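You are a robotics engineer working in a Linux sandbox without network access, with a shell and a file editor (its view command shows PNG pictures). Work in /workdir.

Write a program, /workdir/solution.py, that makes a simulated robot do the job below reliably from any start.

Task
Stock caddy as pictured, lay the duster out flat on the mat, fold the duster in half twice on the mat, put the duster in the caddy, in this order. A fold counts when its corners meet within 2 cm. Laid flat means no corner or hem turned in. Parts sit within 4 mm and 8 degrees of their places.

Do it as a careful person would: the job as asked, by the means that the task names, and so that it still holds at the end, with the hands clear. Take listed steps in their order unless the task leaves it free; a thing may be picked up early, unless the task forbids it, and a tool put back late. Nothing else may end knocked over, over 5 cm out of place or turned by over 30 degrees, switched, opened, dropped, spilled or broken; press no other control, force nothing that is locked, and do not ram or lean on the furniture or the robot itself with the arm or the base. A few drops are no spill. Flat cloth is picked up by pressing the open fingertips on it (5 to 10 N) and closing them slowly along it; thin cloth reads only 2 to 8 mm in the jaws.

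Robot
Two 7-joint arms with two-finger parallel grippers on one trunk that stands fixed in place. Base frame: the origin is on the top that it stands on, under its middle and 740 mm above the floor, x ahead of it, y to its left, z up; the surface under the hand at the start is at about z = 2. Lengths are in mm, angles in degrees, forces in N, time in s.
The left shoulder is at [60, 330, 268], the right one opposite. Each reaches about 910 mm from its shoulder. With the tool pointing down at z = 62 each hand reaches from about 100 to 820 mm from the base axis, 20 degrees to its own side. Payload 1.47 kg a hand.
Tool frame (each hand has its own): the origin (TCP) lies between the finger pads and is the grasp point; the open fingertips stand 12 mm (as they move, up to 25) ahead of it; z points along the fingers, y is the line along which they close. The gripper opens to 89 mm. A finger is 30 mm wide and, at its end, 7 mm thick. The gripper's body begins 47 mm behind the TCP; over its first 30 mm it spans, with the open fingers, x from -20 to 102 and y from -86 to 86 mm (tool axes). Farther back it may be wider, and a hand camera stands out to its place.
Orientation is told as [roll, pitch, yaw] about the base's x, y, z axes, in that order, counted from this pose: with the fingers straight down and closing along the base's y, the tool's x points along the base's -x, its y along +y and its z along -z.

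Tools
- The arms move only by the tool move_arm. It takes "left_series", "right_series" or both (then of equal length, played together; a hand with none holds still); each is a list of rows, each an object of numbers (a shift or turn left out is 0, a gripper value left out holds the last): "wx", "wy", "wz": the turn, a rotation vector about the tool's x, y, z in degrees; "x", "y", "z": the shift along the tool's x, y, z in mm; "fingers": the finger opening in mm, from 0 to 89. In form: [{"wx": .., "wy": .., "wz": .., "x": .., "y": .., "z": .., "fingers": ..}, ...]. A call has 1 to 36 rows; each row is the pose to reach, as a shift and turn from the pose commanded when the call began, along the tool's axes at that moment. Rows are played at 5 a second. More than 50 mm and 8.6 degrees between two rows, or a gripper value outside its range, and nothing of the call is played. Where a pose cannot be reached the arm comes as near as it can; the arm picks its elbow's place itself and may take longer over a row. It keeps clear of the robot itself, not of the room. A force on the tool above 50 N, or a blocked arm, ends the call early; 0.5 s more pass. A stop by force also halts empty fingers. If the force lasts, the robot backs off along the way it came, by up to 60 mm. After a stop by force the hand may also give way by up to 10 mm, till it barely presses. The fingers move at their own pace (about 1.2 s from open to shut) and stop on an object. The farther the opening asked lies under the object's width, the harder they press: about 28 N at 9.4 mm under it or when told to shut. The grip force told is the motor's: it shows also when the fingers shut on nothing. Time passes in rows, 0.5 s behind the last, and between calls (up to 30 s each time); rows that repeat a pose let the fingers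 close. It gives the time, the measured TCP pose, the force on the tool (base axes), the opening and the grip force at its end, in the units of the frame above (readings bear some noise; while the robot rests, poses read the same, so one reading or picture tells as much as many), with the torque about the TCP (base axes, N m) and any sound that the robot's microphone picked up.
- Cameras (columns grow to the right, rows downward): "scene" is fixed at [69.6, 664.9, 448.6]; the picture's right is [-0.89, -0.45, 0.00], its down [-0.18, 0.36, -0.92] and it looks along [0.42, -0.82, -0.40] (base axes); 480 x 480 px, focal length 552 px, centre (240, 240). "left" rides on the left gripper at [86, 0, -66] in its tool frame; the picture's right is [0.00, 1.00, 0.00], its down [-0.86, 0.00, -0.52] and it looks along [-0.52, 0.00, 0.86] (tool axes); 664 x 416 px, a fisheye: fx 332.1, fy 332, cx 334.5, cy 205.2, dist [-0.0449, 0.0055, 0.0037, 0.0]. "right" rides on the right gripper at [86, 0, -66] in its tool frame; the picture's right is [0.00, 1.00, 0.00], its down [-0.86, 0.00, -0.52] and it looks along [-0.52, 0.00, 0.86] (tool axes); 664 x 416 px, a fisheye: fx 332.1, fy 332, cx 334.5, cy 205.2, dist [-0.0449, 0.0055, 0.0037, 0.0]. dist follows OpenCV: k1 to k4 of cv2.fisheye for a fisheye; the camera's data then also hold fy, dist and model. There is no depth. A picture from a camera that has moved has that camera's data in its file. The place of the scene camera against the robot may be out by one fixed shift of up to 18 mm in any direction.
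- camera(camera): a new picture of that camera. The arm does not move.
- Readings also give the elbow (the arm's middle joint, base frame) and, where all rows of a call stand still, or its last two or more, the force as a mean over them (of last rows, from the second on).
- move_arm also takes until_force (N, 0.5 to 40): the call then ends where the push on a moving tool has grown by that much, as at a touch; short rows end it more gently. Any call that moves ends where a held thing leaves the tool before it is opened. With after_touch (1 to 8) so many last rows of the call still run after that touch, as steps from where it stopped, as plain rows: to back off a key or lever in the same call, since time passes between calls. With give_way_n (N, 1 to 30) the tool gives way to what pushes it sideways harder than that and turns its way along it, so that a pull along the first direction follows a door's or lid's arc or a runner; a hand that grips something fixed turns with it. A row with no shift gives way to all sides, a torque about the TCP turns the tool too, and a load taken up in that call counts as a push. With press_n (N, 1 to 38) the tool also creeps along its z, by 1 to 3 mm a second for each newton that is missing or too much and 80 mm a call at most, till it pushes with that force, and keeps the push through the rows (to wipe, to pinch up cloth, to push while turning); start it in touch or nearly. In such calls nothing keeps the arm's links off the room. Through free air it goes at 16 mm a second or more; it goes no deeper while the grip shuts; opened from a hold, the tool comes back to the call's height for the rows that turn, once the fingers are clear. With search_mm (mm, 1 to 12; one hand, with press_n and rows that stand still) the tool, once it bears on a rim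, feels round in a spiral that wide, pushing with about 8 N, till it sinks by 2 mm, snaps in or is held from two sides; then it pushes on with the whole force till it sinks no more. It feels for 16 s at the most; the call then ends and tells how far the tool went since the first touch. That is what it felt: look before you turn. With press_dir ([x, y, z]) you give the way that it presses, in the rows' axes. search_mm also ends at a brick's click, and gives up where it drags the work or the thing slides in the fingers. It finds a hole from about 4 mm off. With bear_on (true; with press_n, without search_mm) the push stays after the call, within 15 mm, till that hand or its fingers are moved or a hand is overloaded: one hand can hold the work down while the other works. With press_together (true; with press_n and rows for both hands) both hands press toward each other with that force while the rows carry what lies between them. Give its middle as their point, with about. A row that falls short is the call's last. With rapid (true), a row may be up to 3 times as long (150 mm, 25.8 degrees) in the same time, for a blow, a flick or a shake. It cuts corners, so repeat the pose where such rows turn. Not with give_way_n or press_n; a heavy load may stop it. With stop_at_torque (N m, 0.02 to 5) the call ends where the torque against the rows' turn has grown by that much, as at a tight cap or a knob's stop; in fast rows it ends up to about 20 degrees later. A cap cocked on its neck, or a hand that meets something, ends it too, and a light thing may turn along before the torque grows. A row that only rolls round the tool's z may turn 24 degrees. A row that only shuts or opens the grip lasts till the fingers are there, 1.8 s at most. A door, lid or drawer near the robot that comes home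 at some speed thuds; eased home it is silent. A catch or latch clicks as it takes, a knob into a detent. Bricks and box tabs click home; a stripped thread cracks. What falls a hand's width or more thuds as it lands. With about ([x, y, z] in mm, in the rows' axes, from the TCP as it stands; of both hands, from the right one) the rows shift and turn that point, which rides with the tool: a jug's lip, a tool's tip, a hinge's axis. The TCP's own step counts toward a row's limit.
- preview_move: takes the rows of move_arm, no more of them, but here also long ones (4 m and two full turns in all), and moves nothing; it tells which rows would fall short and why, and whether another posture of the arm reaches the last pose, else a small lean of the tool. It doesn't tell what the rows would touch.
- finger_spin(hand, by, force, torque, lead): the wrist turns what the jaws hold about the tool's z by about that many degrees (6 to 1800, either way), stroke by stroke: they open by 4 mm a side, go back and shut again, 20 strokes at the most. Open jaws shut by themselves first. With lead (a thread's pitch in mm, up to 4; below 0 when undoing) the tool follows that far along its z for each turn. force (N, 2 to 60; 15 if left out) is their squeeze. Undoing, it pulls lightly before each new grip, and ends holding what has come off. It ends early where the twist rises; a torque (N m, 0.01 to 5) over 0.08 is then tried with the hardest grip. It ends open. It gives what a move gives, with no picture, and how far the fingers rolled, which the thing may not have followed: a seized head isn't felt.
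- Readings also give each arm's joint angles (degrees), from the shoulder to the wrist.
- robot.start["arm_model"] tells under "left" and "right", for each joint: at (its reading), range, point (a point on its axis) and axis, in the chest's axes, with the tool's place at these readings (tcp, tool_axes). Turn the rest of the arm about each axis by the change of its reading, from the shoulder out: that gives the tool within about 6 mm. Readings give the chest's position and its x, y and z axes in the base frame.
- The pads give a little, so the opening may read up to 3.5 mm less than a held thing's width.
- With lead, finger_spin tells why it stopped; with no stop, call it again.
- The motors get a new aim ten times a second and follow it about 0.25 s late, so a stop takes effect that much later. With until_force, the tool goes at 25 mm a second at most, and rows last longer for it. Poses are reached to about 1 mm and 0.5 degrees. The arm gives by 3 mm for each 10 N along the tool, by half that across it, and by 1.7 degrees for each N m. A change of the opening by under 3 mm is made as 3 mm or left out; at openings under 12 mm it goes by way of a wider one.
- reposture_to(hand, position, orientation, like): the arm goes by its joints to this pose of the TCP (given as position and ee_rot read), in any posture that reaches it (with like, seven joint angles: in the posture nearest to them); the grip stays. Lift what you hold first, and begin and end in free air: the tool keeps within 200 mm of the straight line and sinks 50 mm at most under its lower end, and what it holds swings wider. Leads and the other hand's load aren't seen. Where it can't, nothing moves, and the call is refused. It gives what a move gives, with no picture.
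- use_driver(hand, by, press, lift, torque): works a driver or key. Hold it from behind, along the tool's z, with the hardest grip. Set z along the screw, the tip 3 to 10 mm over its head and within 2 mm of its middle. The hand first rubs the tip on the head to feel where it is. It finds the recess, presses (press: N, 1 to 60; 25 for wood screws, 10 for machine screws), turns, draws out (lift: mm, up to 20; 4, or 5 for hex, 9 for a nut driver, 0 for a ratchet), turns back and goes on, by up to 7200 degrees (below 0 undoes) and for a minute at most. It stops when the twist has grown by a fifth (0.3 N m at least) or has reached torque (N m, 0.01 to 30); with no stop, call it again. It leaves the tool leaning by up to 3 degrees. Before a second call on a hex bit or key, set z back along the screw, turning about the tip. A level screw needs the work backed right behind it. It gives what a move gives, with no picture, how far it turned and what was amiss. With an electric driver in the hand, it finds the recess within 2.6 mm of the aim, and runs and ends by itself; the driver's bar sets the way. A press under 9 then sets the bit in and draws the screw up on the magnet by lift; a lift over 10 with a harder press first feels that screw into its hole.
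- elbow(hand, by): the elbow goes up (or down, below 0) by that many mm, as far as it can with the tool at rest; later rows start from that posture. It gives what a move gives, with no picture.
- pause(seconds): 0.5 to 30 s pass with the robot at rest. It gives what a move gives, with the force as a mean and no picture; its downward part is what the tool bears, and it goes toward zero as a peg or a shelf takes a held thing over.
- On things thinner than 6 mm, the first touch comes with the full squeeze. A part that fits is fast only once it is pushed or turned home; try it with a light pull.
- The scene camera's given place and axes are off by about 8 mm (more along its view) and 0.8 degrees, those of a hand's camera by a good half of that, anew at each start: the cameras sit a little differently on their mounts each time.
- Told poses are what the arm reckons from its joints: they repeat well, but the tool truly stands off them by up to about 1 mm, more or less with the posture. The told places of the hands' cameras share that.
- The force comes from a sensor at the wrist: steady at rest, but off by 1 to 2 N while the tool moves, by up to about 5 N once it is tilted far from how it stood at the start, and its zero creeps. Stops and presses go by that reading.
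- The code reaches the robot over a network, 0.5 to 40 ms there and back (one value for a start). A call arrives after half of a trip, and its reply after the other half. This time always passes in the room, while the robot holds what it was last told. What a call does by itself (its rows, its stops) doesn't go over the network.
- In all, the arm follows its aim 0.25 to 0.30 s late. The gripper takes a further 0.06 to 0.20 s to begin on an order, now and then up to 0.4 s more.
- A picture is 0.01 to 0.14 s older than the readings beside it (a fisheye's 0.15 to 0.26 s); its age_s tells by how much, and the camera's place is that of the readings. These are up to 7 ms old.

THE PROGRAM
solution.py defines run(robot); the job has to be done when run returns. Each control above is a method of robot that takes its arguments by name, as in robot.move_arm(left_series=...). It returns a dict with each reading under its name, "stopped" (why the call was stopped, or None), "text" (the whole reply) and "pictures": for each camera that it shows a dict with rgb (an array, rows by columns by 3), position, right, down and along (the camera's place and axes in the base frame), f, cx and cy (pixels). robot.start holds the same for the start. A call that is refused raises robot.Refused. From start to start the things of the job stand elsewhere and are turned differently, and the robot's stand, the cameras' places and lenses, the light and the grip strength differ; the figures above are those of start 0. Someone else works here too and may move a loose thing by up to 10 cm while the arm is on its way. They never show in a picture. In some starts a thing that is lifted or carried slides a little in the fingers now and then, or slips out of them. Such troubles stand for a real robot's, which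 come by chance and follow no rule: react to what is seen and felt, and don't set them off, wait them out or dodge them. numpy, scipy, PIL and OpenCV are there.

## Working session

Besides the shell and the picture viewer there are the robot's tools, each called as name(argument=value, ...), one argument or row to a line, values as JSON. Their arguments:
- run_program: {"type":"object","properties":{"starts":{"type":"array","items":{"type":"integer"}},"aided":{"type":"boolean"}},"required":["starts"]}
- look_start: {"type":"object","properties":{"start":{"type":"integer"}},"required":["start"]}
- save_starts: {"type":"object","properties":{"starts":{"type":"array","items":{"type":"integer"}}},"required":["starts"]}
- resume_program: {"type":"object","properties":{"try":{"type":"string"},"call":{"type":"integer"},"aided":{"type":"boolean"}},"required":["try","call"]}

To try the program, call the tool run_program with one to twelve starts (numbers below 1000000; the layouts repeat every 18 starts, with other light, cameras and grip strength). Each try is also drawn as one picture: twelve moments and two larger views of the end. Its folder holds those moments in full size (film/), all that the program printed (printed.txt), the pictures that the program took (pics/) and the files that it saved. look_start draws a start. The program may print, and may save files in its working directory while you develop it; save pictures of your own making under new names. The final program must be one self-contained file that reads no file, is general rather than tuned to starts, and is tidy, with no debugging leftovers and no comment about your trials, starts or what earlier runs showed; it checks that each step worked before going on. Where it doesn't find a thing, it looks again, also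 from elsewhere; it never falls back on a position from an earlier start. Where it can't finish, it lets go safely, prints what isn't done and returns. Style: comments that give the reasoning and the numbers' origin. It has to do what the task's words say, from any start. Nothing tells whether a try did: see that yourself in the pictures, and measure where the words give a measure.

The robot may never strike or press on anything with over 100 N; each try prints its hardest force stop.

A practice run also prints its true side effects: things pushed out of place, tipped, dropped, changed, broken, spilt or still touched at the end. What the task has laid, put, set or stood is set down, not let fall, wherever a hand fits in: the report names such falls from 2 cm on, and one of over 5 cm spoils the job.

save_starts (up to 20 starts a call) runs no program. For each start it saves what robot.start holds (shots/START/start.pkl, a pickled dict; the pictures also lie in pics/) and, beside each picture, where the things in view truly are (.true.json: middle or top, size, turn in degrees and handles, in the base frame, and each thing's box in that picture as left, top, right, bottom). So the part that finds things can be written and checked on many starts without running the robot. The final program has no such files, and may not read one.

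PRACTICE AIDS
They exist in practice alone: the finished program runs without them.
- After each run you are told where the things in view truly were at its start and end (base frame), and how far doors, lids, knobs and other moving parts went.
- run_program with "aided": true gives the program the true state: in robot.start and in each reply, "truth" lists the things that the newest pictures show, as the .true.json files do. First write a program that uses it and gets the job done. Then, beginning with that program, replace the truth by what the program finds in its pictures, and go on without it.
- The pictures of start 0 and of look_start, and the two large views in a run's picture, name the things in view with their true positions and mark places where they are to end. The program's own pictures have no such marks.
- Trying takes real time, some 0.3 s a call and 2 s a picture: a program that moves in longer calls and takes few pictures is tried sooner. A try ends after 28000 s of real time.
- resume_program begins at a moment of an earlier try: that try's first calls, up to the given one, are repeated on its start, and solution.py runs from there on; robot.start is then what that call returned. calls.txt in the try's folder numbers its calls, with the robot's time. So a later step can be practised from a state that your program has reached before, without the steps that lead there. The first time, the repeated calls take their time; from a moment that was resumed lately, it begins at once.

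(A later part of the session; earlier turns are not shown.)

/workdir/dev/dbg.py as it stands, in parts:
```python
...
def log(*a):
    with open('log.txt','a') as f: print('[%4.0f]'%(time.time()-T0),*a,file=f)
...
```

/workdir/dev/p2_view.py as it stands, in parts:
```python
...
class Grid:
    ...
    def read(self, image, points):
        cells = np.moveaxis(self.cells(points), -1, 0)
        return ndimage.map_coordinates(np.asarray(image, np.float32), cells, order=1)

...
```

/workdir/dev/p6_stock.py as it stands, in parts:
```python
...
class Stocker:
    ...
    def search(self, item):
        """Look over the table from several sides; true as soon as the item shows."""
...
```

```bash
cd /workdir; cat > dev/cl.sh <<'E'
#!/bin/sh
# the cloth part of logs, short
for r in "$@"; do echo "== $r"; grep -a -A2900 STOCKED runs/$r/log.txt | grep -av "level\|squared\|hanging\|released\|taut\|  lay \|hung1\|relocate\|^.......     [TF]" | sed 's/^\[ *[0-9]*\] //; s/AB [0-9]* DC.*top/top/; s/ open .*//; s/array//g; s/None \[.*\] t /t /; s/, /,/g; s/.left.:/L/g; s/.right.:/R/g' | cut -c1-${W:-130}; done
E
sh dev/cl.sh 059_start6 059_start8
```

```text
== 059_start6
STOCKED 224.7
LOOK 0.24 t 233 [[316,124,1],[269,53,9],[122,28,1],[140,141,4]] top 51 0.25
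    False [168. 155. 126.  95.] [85. 21. 41.  4.] 58.9 SS.. [217.  81.  -8.] [178. 161.] [0.9,2.2,2.3,2.6,3.5,4.8]
TRAIL [{L ([283,128,28],211)},{L ([560,70,33],180)}]
pinched [6.8] t 258 [[306,141,5],[270,54,4],[122,27,1],[140,140,4]] top 51 0.24
LOOK 0.45 t 274 [[592,65,1],[408,111,1],[238,51,4],[406,139,26]] top 30 0.47
    False [ 29. 347.  89. 281.] [16. 39. 74. 66.] 76.4 .SS. [411.  97.  13.] [347. 153.] [0.5,1.5]
PAIR way 1 course 0 span 226 splay 0 {L ([336,136],165,''),R ([555,81],163,'A40')}
pinched [2.3,5.3] t 305 [[584,58,10],[408,116,1],[242,57,4],[408,140,35]] top 35 0.44
LOOK 0.65 t 334 [[522,-79,8],[490,139,1],[404,267,2],[336,6,1]] top 24 0.66
    False [292. 136. 264. 213.] [ 18. 100.   2.  37.] 69.3 S.SS [475.  90. -15.] [225. 299.] [0.3,0.4,1.6,3.0,3.4]
PAIR way -1 course -90 span 223 splay 0 {L ([422,237],-282,'C35'),R ([363,22],-284,'B31')}
pinched [2.3,1.9] t 361 [[522,-75,8],[485,142,1],[420,263,2],[346,5,1]] top 23 0.6
pinched [8.7] t 380 [[510,-76,7],[485,142,1],[420,263,2],[350,2,1]] top 24 0.59
LOOK 0.86 t 410 [[495,82,5],[225,92,14],[202,-147,4],[476,-152,2]] top 27 0.87
    False [229. 268. 238. 268.] [21.  6. 15.  5.] 11.6 SSSS [349. -32.  -3.] [282. 243.] [0.8,0.8,1.5,1.7]
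STRETCH 3 [{'l': [457,-137],'r': [217,-135]},{'l': [470,-211],'r': [214,-197]}]
slid t 438 [[494,82,5],[224,91,14],[205,-178,2],[481,-159,2]] top 22 0.94
LOOK 0.94 t 450 [[494,82,5],[224,91,14],[205,-178,2],[481,-159,2]] top 22 0.94
    False [238. 268. 269. 268.] [38.  4.  9.  5.] 26.0 .SSS [348. -48.  -3.] [276. 273.] [0.4,0.8,1.2,2.3]
PAIR way -1 course -90 span 228 splay 0 {L ([243,71],-272,'D27'),R ([226,-155],-272,'C31')}
pinched [1.9,0.0] t 477 [[487,90,5],[232,91,1],[203,-174,2],[479,-165,2]] top 16 0.95
pinched [2.3] t 499 [[482,73,5],[232,91,1],[218,-173,2],[447,-184,3]] top 22 0.85
LOOK 0.86 t 527 [[219,117,4],[205,-133,2],[472,-153,2],[488,88,3]] top 20 0.87
    False [236. 263. 244. 261.] [ 9. 16.  7. 15.] 19.5 SSSS [345. -19.  -5.] [273. 252.] [0.2,0.9,1.0,2.0]
STRETCH 3 [{'l': [453,-138],'r': [220,-118]},{'l': [447,-202],'r': [192,-173]}]
slid t 555 [[219,117,4],[195,-150,2],[468,-178,2],[487,90,2]] top 12 0.96
LOOK 0.95 t 567 [[219,117,4],[195,-150,2],[468,-178,2],[487,90,2]] top 12 0.96
    True [263. 261. 262. 268.] [ 5. 15.  7.  8.] 9.6 SSSS [343. -30.  -6.] [275. 270.] [0.3,0.3,0.9,1.1]
DRAW [{'r': [346,-152]},{'r': [356,-366]}]
slid t 586 [[228,-89,5],[205,-358,2],[480,-384,2],[494,-113,4]] top 11 0.98
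LOOK 0.97 t 595 [[228,-89,5],[205,-358,2],[479,-385,2],[494,-113,4]] top 11 0.97
    True [267. 262. 265. 269.] [ 8. 13.  5. 12.] 9.5 SSSS [ 354. -239.   -6.] [274. 278.] [0.4,0.5,1.0,1.0]
FOLD (18,{L 180.0,R 180.0},0,-1,(-4,98),20.0,0) [{'l': ([361,-121,28],265),'r': ([344,-351,28],265)},{'l': ([459,-86,34],179),'r':
pinched [2.3,2.3] t 627 [[243,-91,5],[222,-363,2],[466,-385,2],[483,-112,5]] top 20 0.88
hung3 t 636 [[483,-261,28],[211,-262,27],[204,-264,29],[477,-268,33]] top 165 0.09
LOOK 0.49 t 650 [[481,-218,6],[209,-199,16],[204,-217,24],[475,-219,12]] top 24 0.51
    False [131. 272. 135. 277.] [4. 6. 7. 3.] 6.0 SSSS [ 339. -150.   -0.] [279. 138.] [0.5,0.9,1.2,1.9]
  PACK 1 [1. 5.] 0.961
FOLD (7,{L 180.0,R 0.0},90,1,(40,50),20.0,0) [{'l': ([338,-87,28],269),'r': ([338,-211,28],89)},{'l': ([453,-138,34],269),'r': ([4
pinched [7.2,2.3] t 688 [[475,-205,7],[220,-213,3],[220,-216,5],[461,-211,10]] top 18 0.45
pinched [6.1,3.4] t 722 [[461,-203,7],[233,-213,3],[233,-215,4],[449,-209,11]] top 30 0.4
pinched [9.1] t 740 [[462,-205,7],[233,-218,3],[234,-222,4],[449,-211,10]] top 29 0.41
hung3 t 749 [[286,-252,27],[261,-266,32],[266,-274,49],[288,-260,41]] top 174 0.09
LOOK 0.27 t 763 [[327,-252,2],[322,-271,9],[337,-279,2],[343,-264,2]] top 25 0.28
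    False [130. 143. 120. 144.] [11. 11. 18. 13.] 14.2 SS.. [ 394. -202.    1.] [147. 147.] [0.6,0.8,2.7,2.8]
  PACK 2 [10. 10.] 0.933
STOW (180,-90,15,0,0) [{'r': ([444,-202,28],-270,([0.,0.]))},{'r': ([289,-500,193],-360,([15.,-0.]))},{'r': ([289,-613,45],-360,([
pinched [9.5] t 793 [[336,-253,2],[335,-272,11],[359,-284,2],[354,-266,2]] top 34 0.25
lifted t 796 [[450,-235,117],[431,-238,121],[432,-257,152],[453,-255,148]] top 289 0.09
hung t 805 [[259,-494,23],[253,-473,27],[234,-480,59],[236,-508,53]] top 193 0.1
down t 809 [[266,-517,5],[252,-506,6],[231,-524,5],[259,-564,5]] top 46 0.22
LOOK 0.24 t 817 [[266,-517,5],[252,-503,5],[228,-521,5],[259,-565,5]] top 41 0.24
    False [137. 133. 120. 105.] [15.  9. 29. 27.] 20.7 SS.S [ 298. -570.    2.] [141. 146.] [0.7,1.3,2.2,4.3]
  PACK 2 [4. 9.] 0.862
  PACK 2 [4. 9.] 0.862
REDO
LOOK 0.24 t 820 [[266,-517,5],[252,-503,5],[228,-521,5],[259,-565,5]] top 41 0.24
    False [139. 135. 122. 107.] [15. 10. 29. 27.] 20.6 SS.S [ 298. -571.    2.] [142. 149.] [0.8,1.1,2.2,4.2]
TRAIL [{R ([327,-569,28],-359)},{R ([560,70,33],0)}]
pinched [7.6] t 842 [[268,-515,5],[263,-494,13],[234,-513,5],[259,-566,5]] top 45 0.22
LOOK 0.31 t 872 [[372,8,3],[476,30,4],[459,105,4],[398,-44,2]] top 35 0.32
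    False [ 72. 194. 113. 174.] [21. 82. 48. 48.] 53.1 .SS. [476.  46.  41.] [226. 146.] [0.2,0.5,1.6,2.0,4.6]
PAIR way -1 course 180 span 101 splay 24 {L ([429,75],235,'C42'),R ([425,-20],81,'B36')}
pinched [1.9,1.5] t 912 [[366,17,5],[465,36,4],[453,103,2],[411,-42,1]] top 36 0.28
pinched [5.7] t 936 [[378,2,3],[463,36,6],[450,102,2],[415,-40,1]] top 36 0.27
LOOK 0.47 t 966 [[246,38,1],[475,-43,1],[545,-3,2],[272,-24,3]] top 27 0.48
    False [ 87. 251. 132. 267.] [43. 50. 31. 36.] 34.8 S.S. [397.  41.  -4.] [294. 151.] [0.4,0.8,0.9,2.7,2.7]
PAIR way 1 course 0 span 213 splay 8 {L ([506,14],186,'C41'),R ([317,-10],164,'B47')}
pinched [1.9,1.5] t 992 [[236,27,1],[483,-41,1],[532,3,10],[277,-18,1]] top 28 0.45
pinched [5.3] t 1018 [[232,14,1],[484,-41,1],[532,3,11],[283,-21,1]] top 27 0.44
LOOK 0.48 t 1051 [[490,-110,2],[572,145,1],[532,216,12],[556,-50,1]] top 25 0.5
    False [322.  90. 265.  83.] [60. 45. 44. 37.] 41.2 SS.. [489.  57.  -5.] [145. 323.] [0.6,0.7,2.1,2.7,2.7,4.0]
PAIR way -1 course 180 span 226 splay 0 {L ([458,173],264,''),R ([435,-51],84,'')}
pinched [3.0,6.1] t 1082 [[471,-109,2],[564,147,1],[524,219,4],[540,-55,1]] top 24 0.45
LOOK 0.50 t 1111 [[365,-82,5],[419,176,1],[372,246,5],[413,-21,1]] top 17 0.51
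    False [321.  91. 265.  94.] [48. 50. 45. 36.] 41.2 SS.. [341.  84.  -2.] [147. 323.] [0.3,0.6,0.8,2.3,2.7,2.9]
PAIR way 1 course 0 span 153 splay 0 {L ([393,159],259,'D30'),R ([389,6],92,'B36')}
pinched [5.7,6.8] t 1142 [[376,-80,4],[410,171,1],[383,244,5],[408,-15,1]] top 15 0.46
LOOK 0.42 t 1170 [[481,-110,3],[552,137,1],[505,75,1],[521,-58,5]] top 40 0.43
    False [250. 121. 261.  85.] [38. 33. 24. 39.] 32.4 SSS. [465.  38.  -8.] [140. 282.] [0.9,1.7,1.9,2.6,3.1]
PAIR way -1 course 180 span 222 splay 0 {L ([447,156],239,''),R ([418,-63],82,'')}
pinched [1.9,6.5] t 1197 [[464,-116,6],[553,136,1],[506,70,1],[517,-62,6]] top 31 0.4
pinched [5.3] t 1219 [[467,-113,6],[540,136,1],[500,80,3],[515,-56,5]] top 33 0.37
LOOK 0.44 t 1248 [[378,-50,3],[402,194,1],[362,202,8],[438,-2,1]] top 30 0.44
    False [195. 112. 268. 142.] [39. 51. 43. 20.] 32.4 SSS. [346.  90.   9.] [150. 278.] [1.4,1.5,1.5,1.7,2.3]
PAIR way 1 course 0 span 163 splay 0 {L ([375,179],255,'C25 D29'),R ([408,19],103,'B36')}
pinched [4.9,2.3] t 1279 [[388,-50,4],[392,193,1],[374,200,2],[429,-4,1]] top 30 0.38
LOOK 0.53 t 1314 [[348,121,7],[518,320,10],[405,140,1],[540,-40,1]] top 23 0.54
    False [321.  53. 261. 237.] [ 9. 65.  4. 15.] 112.4 ..SS [523. 139. -40.] [244. 276.] [0.4,1.5,4.5]
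PAIR way -1 course 180 span 217 splay 0 {L ([520,290],228,'D29'),R ([382,122],228,'C28 A34')}
pinched [2.3,2.3] t 1340 [[357,112,1],[525,316,1],[403,144,1],[541,-35,1]] top 22 0.51
LOOK 0.89 t 1371 [[276,-57,1],[260,214,1],[521,212,12],[519,-57,1]] top 14 0.9
    False [265. 257. 264. 235.] [12.  6.  8. 23.] 16.5 SSSS [392.  80.  -1.] [259. 276.] [0.4,0.4,1.3,1.7]
STRETCH 2 [{'l': [277,201],'r': [290,-34]},{'l': [231,219],'r': [224,-36]}]
slid t 1390 [[256,-55,1],[249,219,4],[521,212,12],[520,-56,1]] top 12 0.96
LOOK 0.95 t 1400 [[256,-55,1],[249,219,4],[521,212,12],[520,-56,1]] top 12 0.96
    False [264. 269. 268. 256.] [ 8.  7.  4. 14.] 10.3 SSSS [385.  83.  -1.] [271. 275.] [0.4,0.4,0.6,0.7]
PAIR way -1 course -90 span 230 splay 0 {L ([273,199],-265,'D31'),R ([278,-30],-270,'A33')}
pinched [2.3,2.3] t 1436 [[266,-54,1],[258,220,1],[506,213,12],[512,-56,1]] top 16 0.89
CRASH Traceback (most recent call last):
  File "solution.py",line 2167,in run
    try: drive(robot)
         ~~~~~^^^^^^^
  File "solution.py",line 2180,in drive
    f.put_away(np.(mid,float)); log('DONE',a.reading['t'])
    ~~~~~~~~~~^^^^^^^^^^^^^^^^^^^^^
  File "solution.py",line 2115,in put_away
    sheet = self.lay_flat(middle,folded=sheet is not None and sheet.share < 0.7)
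  File "solution.py",line 1982,in lay_flat
    raise Trouble("the duster would not lie flat on the mat")
<run_path>.Trouble: the duster would not lie flat on the mat

== 059_start8
STOCKED 183.9
LOOK 0.22 t 195 [[236,132,19],[211,48,18],[78,25,1],[62,120,6]] top 69 0.23
    False [ 60. 169.  93. 156.] [80. 22. 15. 49.] 55.4 .... [143.  55.   5.] [182. 137.] [2.5,2.7,3.1]
TRAIL [{R ([206,91,28],22)},{R ([560,70,33],0)}]
pinched [5.1] t 226 [[221,125,12],[210,59,19],[76,22,1],[61,119,4]] top 53 0.23
LOOK 0.27 t 248 [[599,50,3],[336,120,1],[320,39,2],[466,111,3]] top 53 0.28
    False [ 25. 255.  90. 268.] [57. 42. 12. 25.] 51.8 ..SS [459.  51.  -5.] [272. 113.] [1.8,2.0,3.3]
PAIR way 1 course 0 span 209 splay 0 {L ([356,94],170,'D32'),R ([561,53],168,'A38')}
pinched [3.7,7.5] t 284 [[592,48,11],[337,113,1],[320,50,2],[469,112,3]] top 41 0.24
LOOK 0.44 t 320 [[502,-31,10],[523,234,1],[272,203,9],[522,126,10]] top 43 0.46
    False [221. 190. 317.  61.] [ 90. 127.   2.   8.] 84.2 .... [459. 150.  43.] [197. 317.] [1.7,3.7]
PAIR way -1 course 180 span 178 splay 16 {L ([490,220],164,'D35'),R ([329,186],189,'C59')}
pinched [1.7,5.4] t 358 [[507,-28,6],[521,220,1],[299,206,32],[517,131,8]] top 41 0.44
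LOOK 0.73 t 394 [[533,204,10],[273,204,3],[277,-62,4],[422,29,1]] top 22 0.74
    False [185. 254. 258. 236.] [107.  16.  14.   1.] 60.2 .SS. [406.  80.   1.] [257. 272.] [0.5,2.2,4.0]
PAIR way 1 course 0 span 147 splay 0 {L ([509,181],274,'A32'),R ([485,36],80,'')}
pinched [2.4,2.0] t 422 [[514,201,1],[280,209,3],[280,-61,6],[433,32,1]] top 23 0.71
LOOK 0.83 t 451 [[528,179,2],[274,192,3],[270,-79,3],[439,-15,1]] top 30 0.85
    False [250. 248. 262. 189.] [74. 11. 14. 16.] 40.6 .SS. [392.  54.  -2.] [261. 268.] [1.1,1.4,2.8,3.2]
STRETCH 0 None
PAIR way -1 course -90 span 216 splay 0 {L ([294,167],-274,'D32'),R ([288,-48],-264,'C35')}
pinched [2.4,2.4] t 487 [[523,187,1],[283,192,1],[280,-79,3],[439,-15,2]] top 27 0.83
LOOK 0.83 t 515 [[148,90,2],[157,-156,4],[421,-150,3],[416,93,1]] top 27 0.85
    False [234. 261. 240. 267.] [ 1. 15. 12. 10.] 16.1 SSSS [284. -27.   2.] [276. 244.] [0.9,1.2,1.6,2.3]
STRETCH 3 [{'l': [172,-138],'r': [414,-130]},{'l': [155,-203],'r': [411,-200]}]
slid t 539 [[164,90,2],[152,-175,5],[409,-199,2],[431,68,1]] top 26 0.9
LOOK 0.89 t 548 [[164,90,2],[152,-175,5],[409,-199,2],[431,68,1]] top 26 0.9
    False [261. 260. 260. 254.] [ 9. 13.  7. 15.] 31.1 .SSS [289. -53.  -5.] [273. 267.] [0.5,0.7,1.4,2.5]
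PAIR way 1 course 0 span 220 splay 0 {L ([187,67],177,'A32'),R ([406,47],179,'B32')}
pinched [2.4,1.7] t 574 [[163,74,3],[153,-163,5],[417,-184,2],[430,61,1]] top 23 0.86
TROUBLE the duster slipped out
CRASH ddle,folded=sheet is not None and sheet.share < 0.7)
  File "solution.py",line 1981,in lay_flat
    self.set_down()
    ~~~~~~~~~~~~~^^
  File "solution.py",line 1616,in set_down
    self.bench.park(other(hand))
    ~~~~~~~~~~~~~~~^^^^^^^^^^^^^
  File "solution.py",line 907,in park
    self.travel(hand,goal._replace(yaw=self.arms.aim[hand].yaw) if self.arms.wrist(
    ~~~~~~~~~~~^^^^^^^^^^^^^^^^^^^^^^^^^^^^^^^^^^^^^^^^^^^^^^^^^^^^^^^^^^^^^^^^^^^^^
        hand,goal.position,self.arms.aim[hand].yaw) < 140 else goal,200.0)
        ^^^^^^^^^^^^^^^^^^^^^^^^^^^^^^^^^^^^^^^^^^^^^^^^^^^^^^^^^^^^^^^^^^^^^
  File "solution.py",line 892,in travel
    raise Trouble(f"the {hand} hand did not arrive: {arms.stopped or 'out of reach'}")
<run_path>.Trouble: the right hand did not arrive: stopped in row 6 (right hand): the held thing left the tool; the commanded pose
```

```bash
cd /workdir; sh dev/cl.sh 059_start9 059_start13 | cut -c1-115; for s in 6 7 9 13 8; do tail -4 runs/059_start$s/log.txt | cut -c1-200; done
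```

```text
== 059_start9
STOCKED 209.8
LOOK 0.25 t 221 [[162,186,1],[172,107,19],[18,69,2],[10,177,1]] top 57 0.25
    False [ 81. 161. 131. 148.] [66. 10.  7. 27.] 53.2 .S.. [100. 116.   8.] [168. 143.] [1.9,3.4,4.0]
TRAIL [{R ([156,126,28],3)},{R ([560,70,33],0)}]
pinched [7.9] t 244 [[195,179,4],[171,119,4],[18,69,2],[15,178,1]] top 55 0.24
LOOK 0.47 t 268 [[521,144,1],[581,75,1],[329,46,1],[248,101,1]] top 42 0.48
    False [ 97. 267. 166. 256.] [ 11. 104.   5.  46.] 56.0 ..SS [421.  83.  23.] [301. 165.] [0.9,1.0,2.5,2.6,3.4]
PAIR way -1 course 180 span 122 splay 0 {L ([279,88],291,'B33'),R ([356,-5],132,'C57')}
pinched [2.3,3.6] t 298 [[505,148,1],[563,86,1],[318,38,1],[257,105,1]] top 31 0.46
LOOK 0.71 t 328 [[483,209,1],[503,17,1],[265,87,1],[214,182,1]] top 26 0.72
    False [215. 262. 171. 258.] [12. 13.  6. 64.] 40.8 SSS. [364.  85.   6.] [272. 227.] [0.4,1.0,1.8,2.8]
PAIR way 1 course 0 span 219 splay 0 {L ([242,164],192,'B33'),R ([460,185],183,'A32')}
pinched [2.0,1.7] t 360 [[483,190,1],[502,16,1],[263,93,1],[217,172,1]] top 23 0.69
LOOK 0.83 t 391 [[545,117,1],[345,130,1],[356,403,1],[558,384,1]] top 14 0.86
    False [262. 224. 274. 220.] [ 9. 18.  5.  8.] 12.3 SS.S [438. 260.  -2.] [233. 277.] [0.5,0.8,2.2,2.6]
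STRETCH 0 [{'l': [544,367],'r': [533,135]},{'l': [601,384],'r': [592,128]}]
slid t 414 [[598,116,1],[381,129,1],[389,403,1],[609,395,1]] top 12 0.9
LOOK 0.88 t 429 [[597,117,1],[381,129,1],[389,403,1],[606,395,1]] top 12 0.9
    False [272. 239. 274. 235.] [6. 6. 4. 8.] 6.6 SSSS [479. 261.  -2.] [244. 277.] [0.7,1.0,1.2,2.2]
PAIR way -1 course -90 span 229 splay 0 {L ([382,377],-273,'C25'),R ([376,148],-267,'D20')}
pinched [5.6,7.6] t 459 [[586,122,1],[379,132,3],[398,388,1],[583,401,1]] top 20 0.81
LOOK 0.83 t 489 [[394,69,1],[384,-146,3],[111,-140,2],[117,71,1]] top 24 0.83
    False [228. 271. 223. 274.] [7. 4. 9. 8.] 8.6 SSSS [253. -46.  -1.] [278. 233.] [1.1,1.3,1.7,2.2]
STRETCH 3 [{'l': [127,-145],'r': [372,-148]},{'l': [125,-194],'r': [381,-197]}]
slid t 518 [[394,65,1],[383,-166,2],[110,-159,2],[116,68,1]] top 18 0.88
LOOK 0.87 t 531 [[394,65,1],[383,-166,2],[110,-159,2],[116,68,1]] top 18 0.88
    False [242. 271. 241. 271.] [9. 4. 8. 3.] 11.7 SSSS [253. -56.  -1.] [279. 245.] [0.3,1.3,1.3,1.6]
STRETCH 1 [{'l': [377,57],'r': [136,61]},{'l': [380,117],'r': [124,121]}]
slid t 558 [[395,125,1],[382,-134,4],[110,-143,2],[112,126,1]] top 20 0.96
LOOK 0.95 t 570 [[394,123,1],[382,-134,4],[110,-142,2],[115,126,1]] top 20 0.95
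    False [253. 272. 263. 270.] [20.  4.  8.  7.] 15.0 SSSS [252. -11.  -1.] [280. 268.] [0.9,1.1,1.3,1.5]
DRAW [{'r': [257,-122]},{'r': [276,-288]}]
slid t 588 [[404,39,1],[374,-173,15],[120,-225,2],[128,43,1]] top 22 0.95
LOOK 0.94 t 597 [[404,39,1],[374,-173,15],[120,-225,2],[128,43,1]] top 22 0.95
    False [220. 270. 263. 273.] [55.  4.  8.  7.] 35.3 SSSS [262. -96.  -2.] [275. 273.] [0.6,1.1,1.1,2.1]
DRAW [{'r': [265,-206]},{'r': [275,-287]}]
slid t 612 [[409,-19,2],[377,-232,18],[127,-286,3],[133,-17,2]] top 23 0.96
LOOK 0.94 t 621 [[409,-19,2],[377,-232,17],[127,-286,2],[133,-17,2]] top 23 0.96
    False [215. 271. 265. 275.] [60.  3.  7.  7.] 40.2 SSSS [ 268. -155.   -1.] [274. 275.] [0.5,0.8,1.3,1.8]
DRAW [{'r': [284,-270]},{'r': [287,-292]}]
slid t 635 [[411,-37,2],[379,-250,18],[130,-305,3],[135,-36,2]] top 23 0.94
LOOK 0.94 t 644 [[411,-38,2],[379,-250,18],[130,-305,2],[135,-36,2]] top 23 0.93
    False [214. 270. 264. 276.] [60.  4.  8.  8.] 40.4 SSSS [ 270. -174.   -1.] [274. 275.] [0.6,1.0,1.1,1.8]
STRETCH 0 [{'l': [403,-55],'r': [397,-241]},{'l': [408,-49],'r': [402,-304]}]
slid t 665 [[415,-35,2],[384,-257,14],[131,-305,2],[137,-37,2]] top 17 0.95
LOOK 0.95 t 675 [[414,-37,2],[385,-256,14],[132,-305,2],[137,-37,2]] top 17 0.94
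    False [224. 271. 264. 273.] [52.  4.  8.  6.] 35.2 SSSS [ 274. -173.   -1.] [276. 273.] [0.4,0.8,1.2,1.9]
STRETCH 1 None
STRETCH 3 None
STRETCH 2 None
PAIR way 1 course 0 span 188 splay 0 {L ([390,-60],269,'A32'),R ([385,-248],95,'D7')}
pinched [1.7,5.9] t 707 [[399,-37,2],[381,-260,4],[144,-292,2],[164,-27,2]] top 19 0.88
pinched [2.0,5.3] t 733 [[409,-46,2],[383,-264,6],[162,-302,2],[169,-32,2]] top 20 0.84
LOOK 0.87 t 763 [[564,322,1],[536,95,7],[309,58,3],[314,327,1]] top 22 0.88
    False [224. 243. 262. 248.] [47. 12. 13.  7.] 25.3 .SSS [438. 193.  -1.] [249. 277.] [0.7,0.9,2.2,3.6]
STRETCH 0 [{'l': [552,308],'r': [543,112]},{'l': [598,316],'r': [593,60]}]
slid t 791 [[621,280,1],[582,43,2],[331,27,4],[351,295,1]] top 12 0.96
LOOK 0.95 t 806 [[624,277,1],[581,45,7],[331,27,4],[352,294,1]] top 13 0.96
    False [229. 265. 263. 272.] [43.  5. 10.  9.] 25.2 .SSS [478. 150.  -4.] [275. 272.] [0.5,0.7,0.9,2.3]
PAIR way -1 course -90 span 223 splay 0 {L ([375,270],-276,'B33'),R ([355,48],-269,'C32')}
pinched [2.3,2.0] t 840 [[610,282,1],[569,49,7],[352,26,1],[363,292,1]] top 13 0.89
LOOK 0.87 t 868 [[99,97,1],[339,87,6],[392,-138,3],[122,-147,2]] top 16 0.88
    False [253. 229. 238. 265.] [ 3. 46.  7. 21.] 25.4 S.SS [245. -19.   4.] [276. 253.] [0.7,1.3,2.0,3.0]
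STRETCH 3 [{'l': [138,-131],'r': [377,-124]},{'l': [112,-186],'r': [367,-167]}]
slid t 899 [[104,101,1],[342,79,7],[383,-171,2],[110,-170,2]] top 13 0.96
LOOK 0.96 t 912 [[104,101,1],[343,79,7],[383,-170,2],[110,-170,2]] top 13 0.95
    False [273. 230. 263. 267.] [ 5. 44.  8. 11.] 25.7 S.SS [245. -32.   1.] [275. 275.] [0.4,0.9,1.3,2.7]
DRAW [{'r': [265,-153]},{'r': [292,-297]}]
slid t 930 [[134,-31,2],[367,-48,12],[411,-304,2],[134,-301,2]] top 23 0.96
LOOK 0.97 t 939 [[134,-31,2],[367,-48,12],[410,-304,2],[134,-302,2]] top 23 0.96
    False [267. 237. 265. 271.] [ 6. 40.  9. 12.] 23.7 S.SS [ 270. -168.    1.] [276. 277.] [0.7,1.0,1.3,3.1]
STRETCH 1 None
STRETCH 2 None
STRETCH 0 [{'l': [375,-50],'r': [403,-288]},{'l': [406,-38],'r': [406,-294]}]
slid t 959 [[158,-12,1],[410,-44,3],[413,-310,2],[143,-285,2]] top 12 0.97
LOOK 0.96 t 969 [[162,-12,1],[406,-52,10],[414,-311,2],[141,-284,2]] top 14 0.96
    False [274. 245. 267. 269.] [ 2. 26.  7.  9.] 19.9 SSSS [ 287. -160.   -4.] [274. 275.] [0.9,1.1,1.3,1.3]
DRAW [{'r': [171,-199]},{'r': [156,-204]}]
slid t 985 [[151,-15,1],[397,-52,11],[406,-311,2],[132,-288,2]] top 15 0.97
LOOK 0.97 t 995 [[151,-15,1],[397,-52,11],[406,-311,2],[132,-288,2]] top 15 0.97
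    False [271. 247. 269. 270.] [ 3. 27.  7.  7.] 17.5 SSSS [ 277. -161.   -4.] [276. 273.] [0.7,1.1,1.1,1.6]
DRAW [{'r': [243,-279]},{'r': [237,-294]}]
slid t 1009 [[149,-24,2],[393,-61,13],[403,-321,2],[126,-296,2]] top 20 0.98
LOOK 0.97 t 1019 [[149,-24,2],[393,-61,13],[403,-321,2],[126,-296,2]] top 20 0.98
    False [273. 247. 267. 272.] [ 3. 24. 10.  9.] 15.5 SSSS [ 273. -171.   -4.] [276. 276.] [0.8,1.0,1.2,2.0]
STRETCH 1 None
STRETCH 0 [{'l': [396,-58],'r': [395,-302]},{'l': [419,-55],'r': [398,-310]}]
slid t 1035 [[169,-14,1],[415,-59,2],[405,-328,2],[131,-285,2]] top 11 0.98
LOOK 0.97 t 1045 [[169,-14,1],[413,-63,5],[405,-325,2],[131,-285,2]] top 12 0.97
    False [269. 252. 267. 271.] [ 3. 23.  8.  7.] 13.1 S.SS [ 285. -168.   -8.] [275. 275.] [0.8,0.9,1.2,4.0]
STRETCH 2 None
STRETCH 3 None
PAIR way 1 course 0 span 230 splay 0 {L ([404,-67],265,'D10'),R ([384,-296],84,'C35')}
pinched [7.9,2.3] t 1075 [[193,-8,1],[410,-62,2],[382,-321,6],[150,-278,2]] top 15 0.87
TROUBLE left and right hand did not arrive: stopped in row 3 (left hand): the held thing left the tool; the command
LOOK 0.70 t 1094 [[202,-21,2],[428,-71,11],[398,-246,13],[182,-291,2]] top 30 0.7
    False [187. 239. 264. 225.] [94. 12.  4. 20.] 75.7 SSSS [ 306. -171.   -8.] [249. 267.] [0.8,0.9,1.4,2.0]
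PAIR way 1 course 0 span 233 splay 16 {L ([231,-46],167,'A38'),R ([401,-185],322,'')}
pinched [2.3,5.9] t 1134 [[200,-39,6],[421,-78,13],[415,-220,41],[180,-272,2]] top 41 0.63
LOOK 0.60 t 1166 [[554,381,9],[459,172,3],[411,45,1],[361,276,1]] top 27 0.61
    False [300. 216. 248. 119.] [117.   5.  49.   5.] 78.1 .... [485. 215.  16.] [235. 282.] [1.5,4.5,4.6]
PAIR way -1 course 180 span 203 splay 0 {L ([378,278],288,'B17'),R ([426,81],283,'C39')}
pinched [5.3,2.3] t 1201 [[559,378,13],[450,172,10],[419,45,1],[365,277,1]] top 26 0.6
CRASH Traceback (most recent call last):
  File "solution.py",line 2167,in run
    try: drive(robot)
         ~~~~~^^^^^^^
  File "solution.py",line 2180,in drive
    f.put_away(np.(mid,float)); log('DONE',a.reading['t'])
    ~~~~~~~~~~^^^^^^^^^^^^^^^^^^^^^
  File "solution.py",line 2115,in put_away
    sheet = self.lay_flat(middle,folded=sheet is not None and sheet.share < 0.7)
  File "solution.py",line 1982,in lay_flat
    raise Trouble("the duster would not lie flat on the mat")
<run_path>.Trouble: the duster would not lie flat on the mat

== 059_start13
STOCKED 709.5
LOOK 0.22 t 720 [[310,153,20],[288,84,19],[145,25,1],[180,157,1]] top 61 0.23
    False [145. 124. 128.  83.] [79.  0. 30. 32.] 44.4 .SS. [218.  74.  -4.] [150. 154.] [1.3,1.8,3.0,4.1,4.3,5.0]
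TRAIL [{L ([274,121,28],211)},{L ([560,70,33],180)}]
pinched [6.7] t 746 [[306,157,16],[291,96,13],[138,21,1],[179,161,1]] top 50 0.23
LOOK 0.27 t 762 [[606,99,11],[533,78,1],[333,63,1],[368,139,2]] top 49 0.29
    False [  2. 235. 142. 256.] [43. 44. 51. 13.] 63.1 ..SS [466.  89.  14.] [265. 138.] [0.6,0.7,4.1,4.2]
PAIR way -1 course 180 span 91 splay 24 {L ([380,108],252,'B32'),R ([373,23],105,'C56')}
pinched [2.4,6.7] t 802 [[602,98,20],[533,78,1],[334,62,1],[377,136,1]] top 49 0.26
pinched [6.4] t 871 [[592,90,23],[524,74,1],[336,55,7],[377,136,1]] top 43 0.24
LOOK 0.62 t 905 [[530,128,1],[460,-52,1],[307,30,1],[266,141,1]] top 23 0.63
    False [205. 257. 173. 206.] [46.  5. 14. 31.] 29.1 SSSS [389.  38.  -5.] [258. 206.] [1.1,1.4,1.7,2.2,4.4]
PAIR way 1 course 0 span 212 splay 0 {L ([291,122],178,'B30'),R ([503,108],175,'A32')}
pinched [1.9,2.4] t 936 [[529,115,1],[469,-46,1],[307,41,1],[260,136,3]] top 22 0.6
LOOK 0.82 t 968 [[548,-27,1],[346,-3,1],[355,251,1],[564,246,1]] top 15 0.82
    False [266. 229. 271. 210.] [16.  9.  4. 13.] 10.6 SSSS [442. 113.  -1.] [233. 277.] [0.8,1.4,2.1,2.1]
STRETCH 0 None
PAIR way -1 course -90 span 228 splay 0 {L ([349,231],-270,'C20'),R ([351,3],-269,'D8')}
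pinched [7.7,7.7] t 999 [[550,-22,1],[354,-3,1],[358,243,1],[555,253,2]] top 21 0.81
LOOK 0.77 t 1028 [[476,69,1],[464,-121,2],[203,-110,3],[201,73,1]] top 21 0.78
    False [207. 267. 202. 270.] [ 5. 12. 12. 13.] 7.2 SSSS [335. -33.  -1.] [279. 215.] [1.0,1.1,1.5,2.0]
STRETCH 3 [{'l': [455,-129],'r': [212,-122]},{'l': [460,-224],'r': [204,-220]}]
slid t 1057 [[476,70,1],[473,-142,2],[201,-129,2],[201,74,1]] top 15 0.84
LOOK 0.83 t 1069 [[476,70,1],[473,-142,2],[201,-129,2],[201,74,1]] top 15 0.84
    False [232. 268. 222. 268.] [ 3. 11. 11. 15.] 13.7 SSSS [335. -45.  -1.] [277. 238.] [0.4,1.0,1.3,1.3]
PAIR way 1 course 0 span 230 splay 0 {L ([220,49],181,'B31'),R ([450,46],177,'A34')}
pinched [2.4,2.4] t 1111 [[475,59,1],[475,-129,2],[205,-127,2],[201,62,1]] top 17 0.8
LOOK 0.76 t 1140 [[557,-18,1],[360,-15,1],[362,255,1],[555,248,1]] top 26 0.78
    False [270. 207. 269. 216.] [ 6. 12.  7.  6.] 16.3 S.SS [443. 119.  -1.] [220. 276.] [0.7,1.0,1.1,2.5]
STRETCH 0 None
PAIR way -1 course -90 span 232 splay 0 {L ([356,237],-271,'C18'),R ([354,5],-267,'D20')}
pinched [2.9,8.3] t 1170 [[556,-14,1],[358,-15,5],[364,252,1],[559,251,1]] top 21 0.77
LOOK 0.66 t 1198 [[475,23,1],[474,-125,15],[207,-110,5],[202,14,1]] top 25 0.68
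    False [185. 271. 167. 276.] [ 8.  5. 14. 18.] 14.0 SSSS [336. -49.   0.] [282. 190.] [0.7,1.2,1.5,2.0]
PAIR way 1 course 0 span 229 splay 0 {L ([222,18],177,'B21'),R ([451,23],183,'A23')}
pinched [3.2,8.3] t 1228 [[473,20,1],[474,-118,3],[207,-110,5],[210,19,2]] top 25 0.65
LOOK 0.63 t 1257 [[504,-19,2],[389,-17,1],[384,251,2],[510,255,1]] top 27 0.63
    False [282. 172. 271. 162.] [ 7.  2. 11. 10.] 8.0 SSSS [446. 120.  -0.] [175. 284.] [1.2,1.4,1.5,1.8]
PAIR way -1 course -90 span 233 splay 0 {L ([381,236],-270,'C14'),R ([382,3],-267,'D21')}
pinched [3.2,7.2] t 1293 [[504,-18,2],[383,-17,13],[381,242,6],[511,255,4]] top 27 0.62
LOOK 0.65 t 1321 [[477,16,3],[476,-124,11],[210,-116,6],[205,15,6]] top 21 0.67
    False [183. 271. 175. 266.] [ 7.  6. 13. 11.] 7.6 SSSS [338. -49.  -2.] [280. 186.] [1.4,1.5,1.5,1.9]
PAIR way 1 course 0 span 234 splay 0 {L ([222,18],177,'B18'),R ([456,19],180,'A20')}
pinched [6.7,3.2] t 1352 [[467,19,7],[476,-121,6],[210,-116,6],[210,19,13]] top 21 0.65
CRASH Traceback (most recent call last):
  File "solution.py",line 2167,in run
    try: drive(robot)
         ~~~~~^^^^^^^
  File "solution.py",line 2180,in drive
    f.put_away(np.(mid,float)); log('DONE',a.reading['t'])
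    ~~~~~~~~~~^^^^^^^^^^^^^^^^^^^^^
  File "solution.py",line 2115,in put_away
    sheet = self.lay_flat(middle,folded=sheet is not None and sheet.share < 0.7)
  File "solution.py",line 1982,in lay_flat
    raise Trouble("the duster would not lie flat on the mat")
<run_path>.Trouble: the duster would not lie flat on the mat

  File "solution.py", line 1982, in lay_flat
    raise Trouble("the duster would not lie flat on the mat")
<run_path>.Trouble: the duster would not lie flat on the mat

  File "solution.py", line 1982, in lay_flat
    raise Trouble("the duster would not lie flat on the mat")
<run_path>.Trouble: the duster would not lie flat on the mat

  File "solution.py", line 1982, in lay_flat
    raise Trouble("the duster would not lie flat on the mat")
<run_path>.Trouble: the duster would not lie flat on the mat

  File "solution.py", line 1982, in lay_flat
    raise Trouble("the duster would not lie flat on the mat")
<run_path>.Trouble: the duster would not lie flat on the mat

  File "solution.py", line 892, in travel
    raise Trouble(f"the {hand} hand did not arrive: {arms.stopped or 'out of reach'}")
<run_path>.Trouble: the right hand did not arrive: stopped in row 6 (right hand): the held thing left the tool; the commanded pose is now the measured one
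```

```bash
cd /workdir; cat > dev/cs.py <<'E'
# one-line-per-action summary of the cloth part of logs
import sys,re,os
for r in sys.argv[1:]:
    L=open(f'runs/{r}/log.txt',errors='ignore').read(); L=L[L.find('STOCKED'):].split('\n'); out=[]; print('==',r)
    for i,l in enumerate(L):
        l=re.sub(r'^\[ *\d+\] ','',l)
        if l.startswith('LOOK'):
            m=re.search(r'LOOK ([\d.]+) t (\d+)',l); out.append('=%s@%s'%(m[1][1:] if m[1][0]=='0' else m[1],m[2]))
            d=re.search(r'AB (\d+) DC (\d+) AD (\d+) BC (\d+) AC (\d+) BD (\d+)',l)
            if d and i+2<len(L) and 'PACK' in L[i+2]: out[-1]+='{%s}'%','.join(x for x in d.groups() if int(x)<90)
        elif l.startswith('PAIR'): out.append('P'+re.search(r'course (-?\d+)',l)[1].replace('-90','m').replace('180','n').replace('0','f')+':'+'/'.join(x.replace(' ','') for x in re.findall(r"'([A-D\d ]*)'\)",l)))
        elif l.startswith('pinched'): out.append(re.search(r'\[.*?\]',l)[0].replace(' ',''))
        elif l.startswith('STRETCH'): out.append('S'+l[8]+('-' if 'None' in l else ''))
        elif l.startswith(('TRAIL','DRAW','FOLD','STOW','REDO','DONE','CRASH')): out.append(l.split()[0]+('-' if 'None' in l[:12] else ''))
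        elif l.startswith('TROUBLE'): out.append('!'+l[8:38])
        elif l.startswith('  PACK'): out.append(l[6:].replace(' ','').replace('.]',']').replace('.',',',1))
    print(' '.join(out))
E
python3 dev/cs.py 059_start2 059_start5 059_start7 059_start12
```

```text
== 059_start2
=.24@244 TRAIL [7.2] =.35@295 Pn:B37/C43 [2.0,5.6] =.73@370 Pf:B32/A33 [5.2,1.6] =.79@438 S0- Pm:C23/D21 [2.0,4.8] =.77@503 S3 =.82@536 Pf:A34/D32 [2.4,0.0] [6.8] =.76@624 S0- Pn:B33/C28 [2.4,5.2] =.86@685 S2 =.95@720 Pm:B33/C33 [2.4,2.4] =.88@782 S3 =.96@817 DRAW =.97@844 FOLD [2.4,2.4] =.49@897{16,6} 1[-2,2]0.981 FOLD [4.4,5.2] =.25@954{5,16,15,5,3,19} 2[3,4]0.972 STOW [6.0] =.23@1017{13,16,19,19,7,22} 2[1,6]0.887 DONE
== 059_start5
=.23@264 TRAIL [4.9] =.42@305 Pf:B32/A32 [1.9,0.8] [4.9] =.68@396 Pm:C34/D30 [2.3,4.9] =.87@453 S3 =.95@492 DRAW =.95@520 S3- S0 =.96@552 FOLD [2.3,2.3] =.48@603{3,1} 1[-1,-5]0.985 FOLD [3.4,6.8] [6.5] [7.2] [7.6] !the middle line could not be p =.44@719{2,4} 1[1,-21]0.954 REDO =.45@722 TRAIL [7.2] =.29@755 Pf:/ [2.3,7.6] =.33@815 Pn:D24C31/A36 [5.3,4.2] =.42@879 Pf:C32/A26 [1.5,1.5] [2.7,4.6] =.36@975 Pn:D25B40/A45 [3.0,4.9] =.67@1042 Pf:C23/B32 [4.6,4.6] =.68@1103 Pn:D31/A17 [2.3,4.9] =.80@1165 S2 =.91@1195 Pm:C38/B38 [1.9,1.9] =.84@1251 S3 =.93@1293 DRAW =.96@1320 S2 =.96@1353 S1 =.98@1388 FOLD [3.4,4.9] =.46@1450{4,11} 1[-2,2]0.939 FOLD [5.3,5.3] [4.6] =.26@1537{4,22,20,27,24,24} 2[7,9]0.918 STOW [3.4] =.26@1590{28,14,12,30,19,19} 2[7,7]0.939 DONE
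== 059_start7
=.23@214 TRAIL [4.0] =.39@249 Pn:B38/C27 [3.2,4.4] =.55@312 Pn:B32/C25 [2.8,8.4] =.82@370 S2 =.94@403 Pf:A34/D33 [2.4,2.4] =.92@465 S0 =.97@502 Pm:B32/C31 [2.4,2.4] =.80@557 S3 =.88@589 S1 =.88@630 DRAW =.97@650 FOLD [2.4,2.4] =.49@706{16,9} 1[-1,3]0.973 FOLD [7.2,2.4] [10.0] [10.4] [10.0] !the middle line could not be p =.43@810{30,7} 1[9,-25]0.882 REDO =.44@813 TRAIL [2.0] =.47@847 Pn:A11/B14 [2.8,2.4] =.78@919 S2 =.87@950 Pf:D21/C31 [0.0,2.0] [10.4] =.79@1035 S0 =.88@1070 Pm:A19/B15 [5.6,2.0] =.79@1142 S3 =.90@1172 S0 =.91@1202 S1 =.91@1238 S2 =.92@1272 Pm:A41/B26 [2.4,2.4] =.89@1330 S3 =.98@1371 S0 =.98@1401 S1 =.99@1440 S2 =.98@1473 Pm:A41/B27 [2.4,2.4] =.88@1532 S3 =.98@1567 S0 =.98@1597 S1 =.98@1634 S2 =.98@1669 Pm:A41/B27 [2.4,2.4] =.88@1732 S3 =.99@1767 S0 =.98@1797 S1 =.98@1833 S2 =.98@1867 Pm:A41/B27 [2.4,2.4] =.89@1932 S3 =.98@1967 S0 =.98@1996 S1 =.99@2034 S2 =.98@2068 Pm:A41/B27 [2.4,2.4] CRASH
== 059_start12
=.23@248 TRAIL [6.0] =.32@285 Pn:B34C38/D27 [0.0,2.9] [8.3] =.40@373 Pf:/A34 [1.3,2.3] [3.6] =.42@457 Pn:C46/D35 [7.5,2.3] =.65@521 Pf:B33/A33 [7.3,2.3] =.83@588 S0 =.86@622 Pm:C33/D30 [2.1,2.9] !the duster slipped out =.85@697 Pm:C26/D40 [7.5,2.3] =.75@769 S3 =.88@803 S2 =.89@831 DRAW =.88@860 S2 =.90@886 DRAW =.90@911 DRAW =.90@934 S2 =.93@968 S1 =.97@998 S3- S0 =.96@1027 Pm:A45/D40 [2.1,2.1] =.88@1086 S3 =.94@1126 DRAW =.96@1152 S1 =.99@1189 FOLD [2.3,2.3] =.49@1242{4,10} 1[-2,2]0.987 FOLD [4.7,6.5] =.27@1297{12,35,3,40,35,10} 2[5,20]0.894 REDO =.27@1301 TRAIL [2.3] =.28@1334 Pn:D55/A7 [2.1,9.9] =.50@1401 Pf:C32/B51 [1.6,2.3] =.80@1464 S0- Pm:D33/A18 [2.3,2.3] =.81@1525 S3 =.89@1564 DRAW =.92@1591 S2 =.93@1626 S1- S3- S0 =.95@1662 DRAW =.95@1686 S2 =.95@1718 S1- S3- S0 =.96@1756 DRAW =.96@1780 S2 =.96@1810 S1 =.95@1846 S3 =.96@1885 S0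 =.97@1916 Pm:B39/A40 [7.3,2.3] =.87@1988 S3 =.96@2028 DRAW =.95@2055 S1 =.96@2094 S0 =.97@2126 DRAW =.96@2146 S1 =.96@2187 S0- S2 =.97@2216 S3- Pm:C39/B34 [2.1,2.1] =.87@2282 S3 =.95@2319 DRAW =.97@2345 FOLD [2.3,2.9] =.49@2403{15,8} 1[-1,1]0.983 FOLD [3.1,2.3] [7.3] =.26@2481{29,29,55,17,39,28} 2[9,15]0.894 REDO =.27@2484 TRAIL [2.1] =.29@2521 Pn:B50/C27D30 [6.0,6.8] [2.9] !there is no room to lay the du =.26@2649 TRAIL [6.8] =.28@2683 Pf:/D30 [2.9,2.1] =.51@2751 Pn:A24/D40 [1.3,6.5] [2.3] =.90@2833 S2 =.94@2871 Pm:D40/C43 [2.3,0.0] [2.3] =.85@2966 S3 =.94@2999 DRAW =.96@3029 FOLD [2.3,7.3] =.48@3097{21,31} 1[7,-2]0.929 FOLD [2.9,5.7] [8.1] =.27@3184{17,37,5,27,42,12} 2[4,17]0.921 REDO =.27@3187 TRAIL [1.6] =.40@3220 Pn:D37C59/A37 [2.1,0.0] [2.9] =.59@3335 Pf:C36/B25 [2.3,6.5] =.85@3398 S0- Pm:D31/A32 [2.3,2.1] =.89@3456 S3 =.94@3496 DRAW =.96@3523 S1 =.98@3563 FOLD [2.3,2.3] =.49@3620{7,13} 1[-1,0]0.98 FOLD [2.9,2.3] [6.0] =.26@3698{14,28,11,40,38,13} 2[5,21]0.866 REDO =.27@3702 TRAIL [7.3] =.33@3739 Pn:D18C33/B8A34 [2.1,0.0] [6.0] =.29@3829 Pf:D47/ [9.1,8.8] =.44@3891 Pn:D22/A26 [2.1,7.3] =.85@3952 S2 =.92@3988 Pm:D31/A32 [2.3,2.3] =.84@4047 S3 =.91@4086 DRAW =.95@4113 S1 =.96@4151 DRAW =.97@4176 DRAW =.97@4200 FOLD [2.3,2.3] =.49@4254{3,13} 1[-2,-0]0.988 CRASH
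```

```bash
cd /workdir; cat > dev/f2.py <<'E'
# the second folds in logs
import sys,re
for r in sys.argv[1:]:
    L=[re.sub(r'^\[ *\d+\] ','',l) for l in open(f'runs/{r}/log.txt',errors='ignore').read().split('\n')]
    for i,l in enumerate(L):
        if l.startswith('FOLD') and ', 90, ' in l[:50]:
            print('==',r[4:],l[5:8],re.sub(r'[ \']','',l[l.find('[{'):l.find('}, {')]))
            j=i-1
            while not L[j].startswith('LOOK'): j-=1
            for m in [L[j]]+L[i+1:]:
                if m.startswith(('LOOK','pinched','hung3')):
                    print('  ',m.split(' t ')[0].replace(' ','')[-10:],re.search(r'\[\[.*\]\]',m)[0],m.split('open')[1] if not m.startswith('LOOK') else '')
                    if m.startswith('LOOK') and m is not L[j]: break
E
python3 dev/f2.py 059_start12 059_start5 059_start7 059_start2
```

```text
== start12 (7, [{l:([340,-92,28],270),r:([341,-213,28],90)
   LOOK0.49 [[205,-221,3],[208,-218,2],[481,-216,13],[472,-218,16]] 
   d[4.7,6.5] [[231,-227,3],[233,-226,2],[466,-218,14],[444,-226,14]]  4.7 3.6
   hung3 [[268,-250,50],[268,-244,43],[297,-208,14],[296,-245,49]]  4.7 3.6
   LOOK0.27 [[337,-250,4],[338,-248,2],[311,-226,2],[347,-244,2]] 
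== start12 (7, [{l:([340,-92,28],269),r:([340,-213,28],89)
   LOOK0.49 [[480,-216,9],[467,-217,2],[204,-221,9],[207,-218,2]] 
   d[3.1,2.3] [[475,-209,8],[460,-215,2],[220,-220,9],[216,-214,2]]  3.1 2.3
   nched[7.3] [[468,-215,8],[442,-225,2],[234,-228,9],[230,-223,2]]  3.1 3.6
   hung3 [[290,-216,14],[269,-231,54],[263,-248,48],[272,-240,43]]  3.1 3.6
   LOOK0.26 [[313,-224,2],[363,-242,17],[335,-250,21],[337,-240,8]] 
== start12 (11 [{l:([336,-97,28],270),r:([337,-219,28],90)
   LOOK0.48 [[473,-201,2],[198,-205,2],[207,-235,2],[470,-217,15]] 
   d[2.9,5.7] [[458,-210,2],[218,-209,2],[230,-238,2],[442,-220,11]]  2.9 5.2
   nched[8.1] [[447,-220,2],[231,-219,2],[248,-250,2],[443,-221,15]]  2.9 3.6
   hung3 [[267,-228,38],[268,-229,45],[275,-258,57],[302,-235,47]]  2.9 3.6
   LOOK0.27 [[332,-224,7],[334,-229,8],[351,-261,2],[344,-236,9]] 
== start12 (7, [{l:([342,-93,28],269),r:([342,-214,28],89)
   LOOK0.49 [[204,-221,4],[208,-216,2],[484,-217,2],[476,-219,12]] 
   d[2.9,2.3] [[222,-217,6],[217,-210,4],[473,-213,2],[462,-215,11]]  2.9 2.3
   nched[6.0] [[238,-230,6],[232,-223,3],[467,-216,2],[450,-221,9]]  2.9 3.6
   hung3 [[259,-254,48],[275,-241,39],[276,-229,11],[286,-239,46]]  2.9 3.6
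   LOOK0.26 [[339,-258,8],[334,-249,5],[310,-234,8],[347,-248,2]] 
== start5 (7, [{l:([346,-107,28],270),r:([346,-229,28],90)
   LOOK0.48 [[485,-236,4],[209,-235,5],[209,-235,4],[484,-234,2]] 
   d[3.4,6.8] [[470,-239,4],[239,-242,5],[235,-242,3],[470,-237,2]]  3.4 5.3
   nched[6.5] [[447,-254,4],[244,-245,5],[244,-249,3],[447,-252,2]]  3.4 6.5
   nched[7.2] [[451,-251,4],[237,-240,5],[237,-244,3],[451,-250,2]]  3.4 6.8
   nched[7.6] [[454,-249,4],[243,-244,5],[244,-248,3],[453,-248,2]]  3.4 7.2
   LOOK0.44 [[472,-237,4],[224,-239,5],[224,-243,4],[472,-236,2]] 
== start5 (7, [{l:([341,-104,28],268),r:([339,-225,28],88)
   LOOK0.46 [[475,-234,6],[471,-234,8],[199,-226,4],[209,-222,2]] 
   d[5.3,5.3] [[463,-224,3],[450,-228,2],[219,-223,4],[223,-218,2]]  2.7 4.9
   nched[4.6] [[458,-210,2],[447,-215,3],[218,-217,3],[221,-209,2]]  4.6 4.9
   hung3 [[288,-205,28],[287,-216,40],[266,-221,32],[266,-203,27]]  4.6 4.9
   LOOK0.26 [[324,-201,2],[340,-213,5],[322,-225,2],[322,-198,3]] 
== start7 (7, [{l:([343,-7,27],269),r:([341,-129,28],89)
   LOOK0.49 [[484,-123,5],[478,-138,2],[208,-135,2],[210,-126,2]] 
   d[7.2,2.4] [[472,-101,6],[464,-122,2],[224,-128,3],[220,-119,2]]  3.2 2.4
   ched[10.0] [[465,-109,6],[450,-131,2],[230,-128,4],[226,-122,2]]  3.2 9.6
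   ched[10.4] [[467,-107,6],[454,-129,2],[230,-128,4],[226,-121,2]]  3.2 10.0
   ched[10.0] [[466,-108,6],[445,-134,2],[230,-128,4],[226,-122,2]]  3.2 10.0
   LOOK0.43 [[478,-106,6],[460,-130,2],[226,-127,4],[222,-121,2]] 
== start2 (11 [{l:([291,-44,28],270),r:([293,-157,28],90)
   LOOK0.49 [[433,-161,7],[421,-165,16],[154,-169,4],[160,-168,2]] 
   d[4.4,5.2] [[415,-164,8],[398,-169,16],[172,-171,4],[173,-170,2]]  4.4 4.8
   hung3 [[237,-215,25],[237,-226,42],[216,-218,30],[215,-212,25]]  4.4 4.8
   LOOK0.25 [[271,-217,2],[285,-221,2],[269,-219,4],[267,-215,3]] 
```

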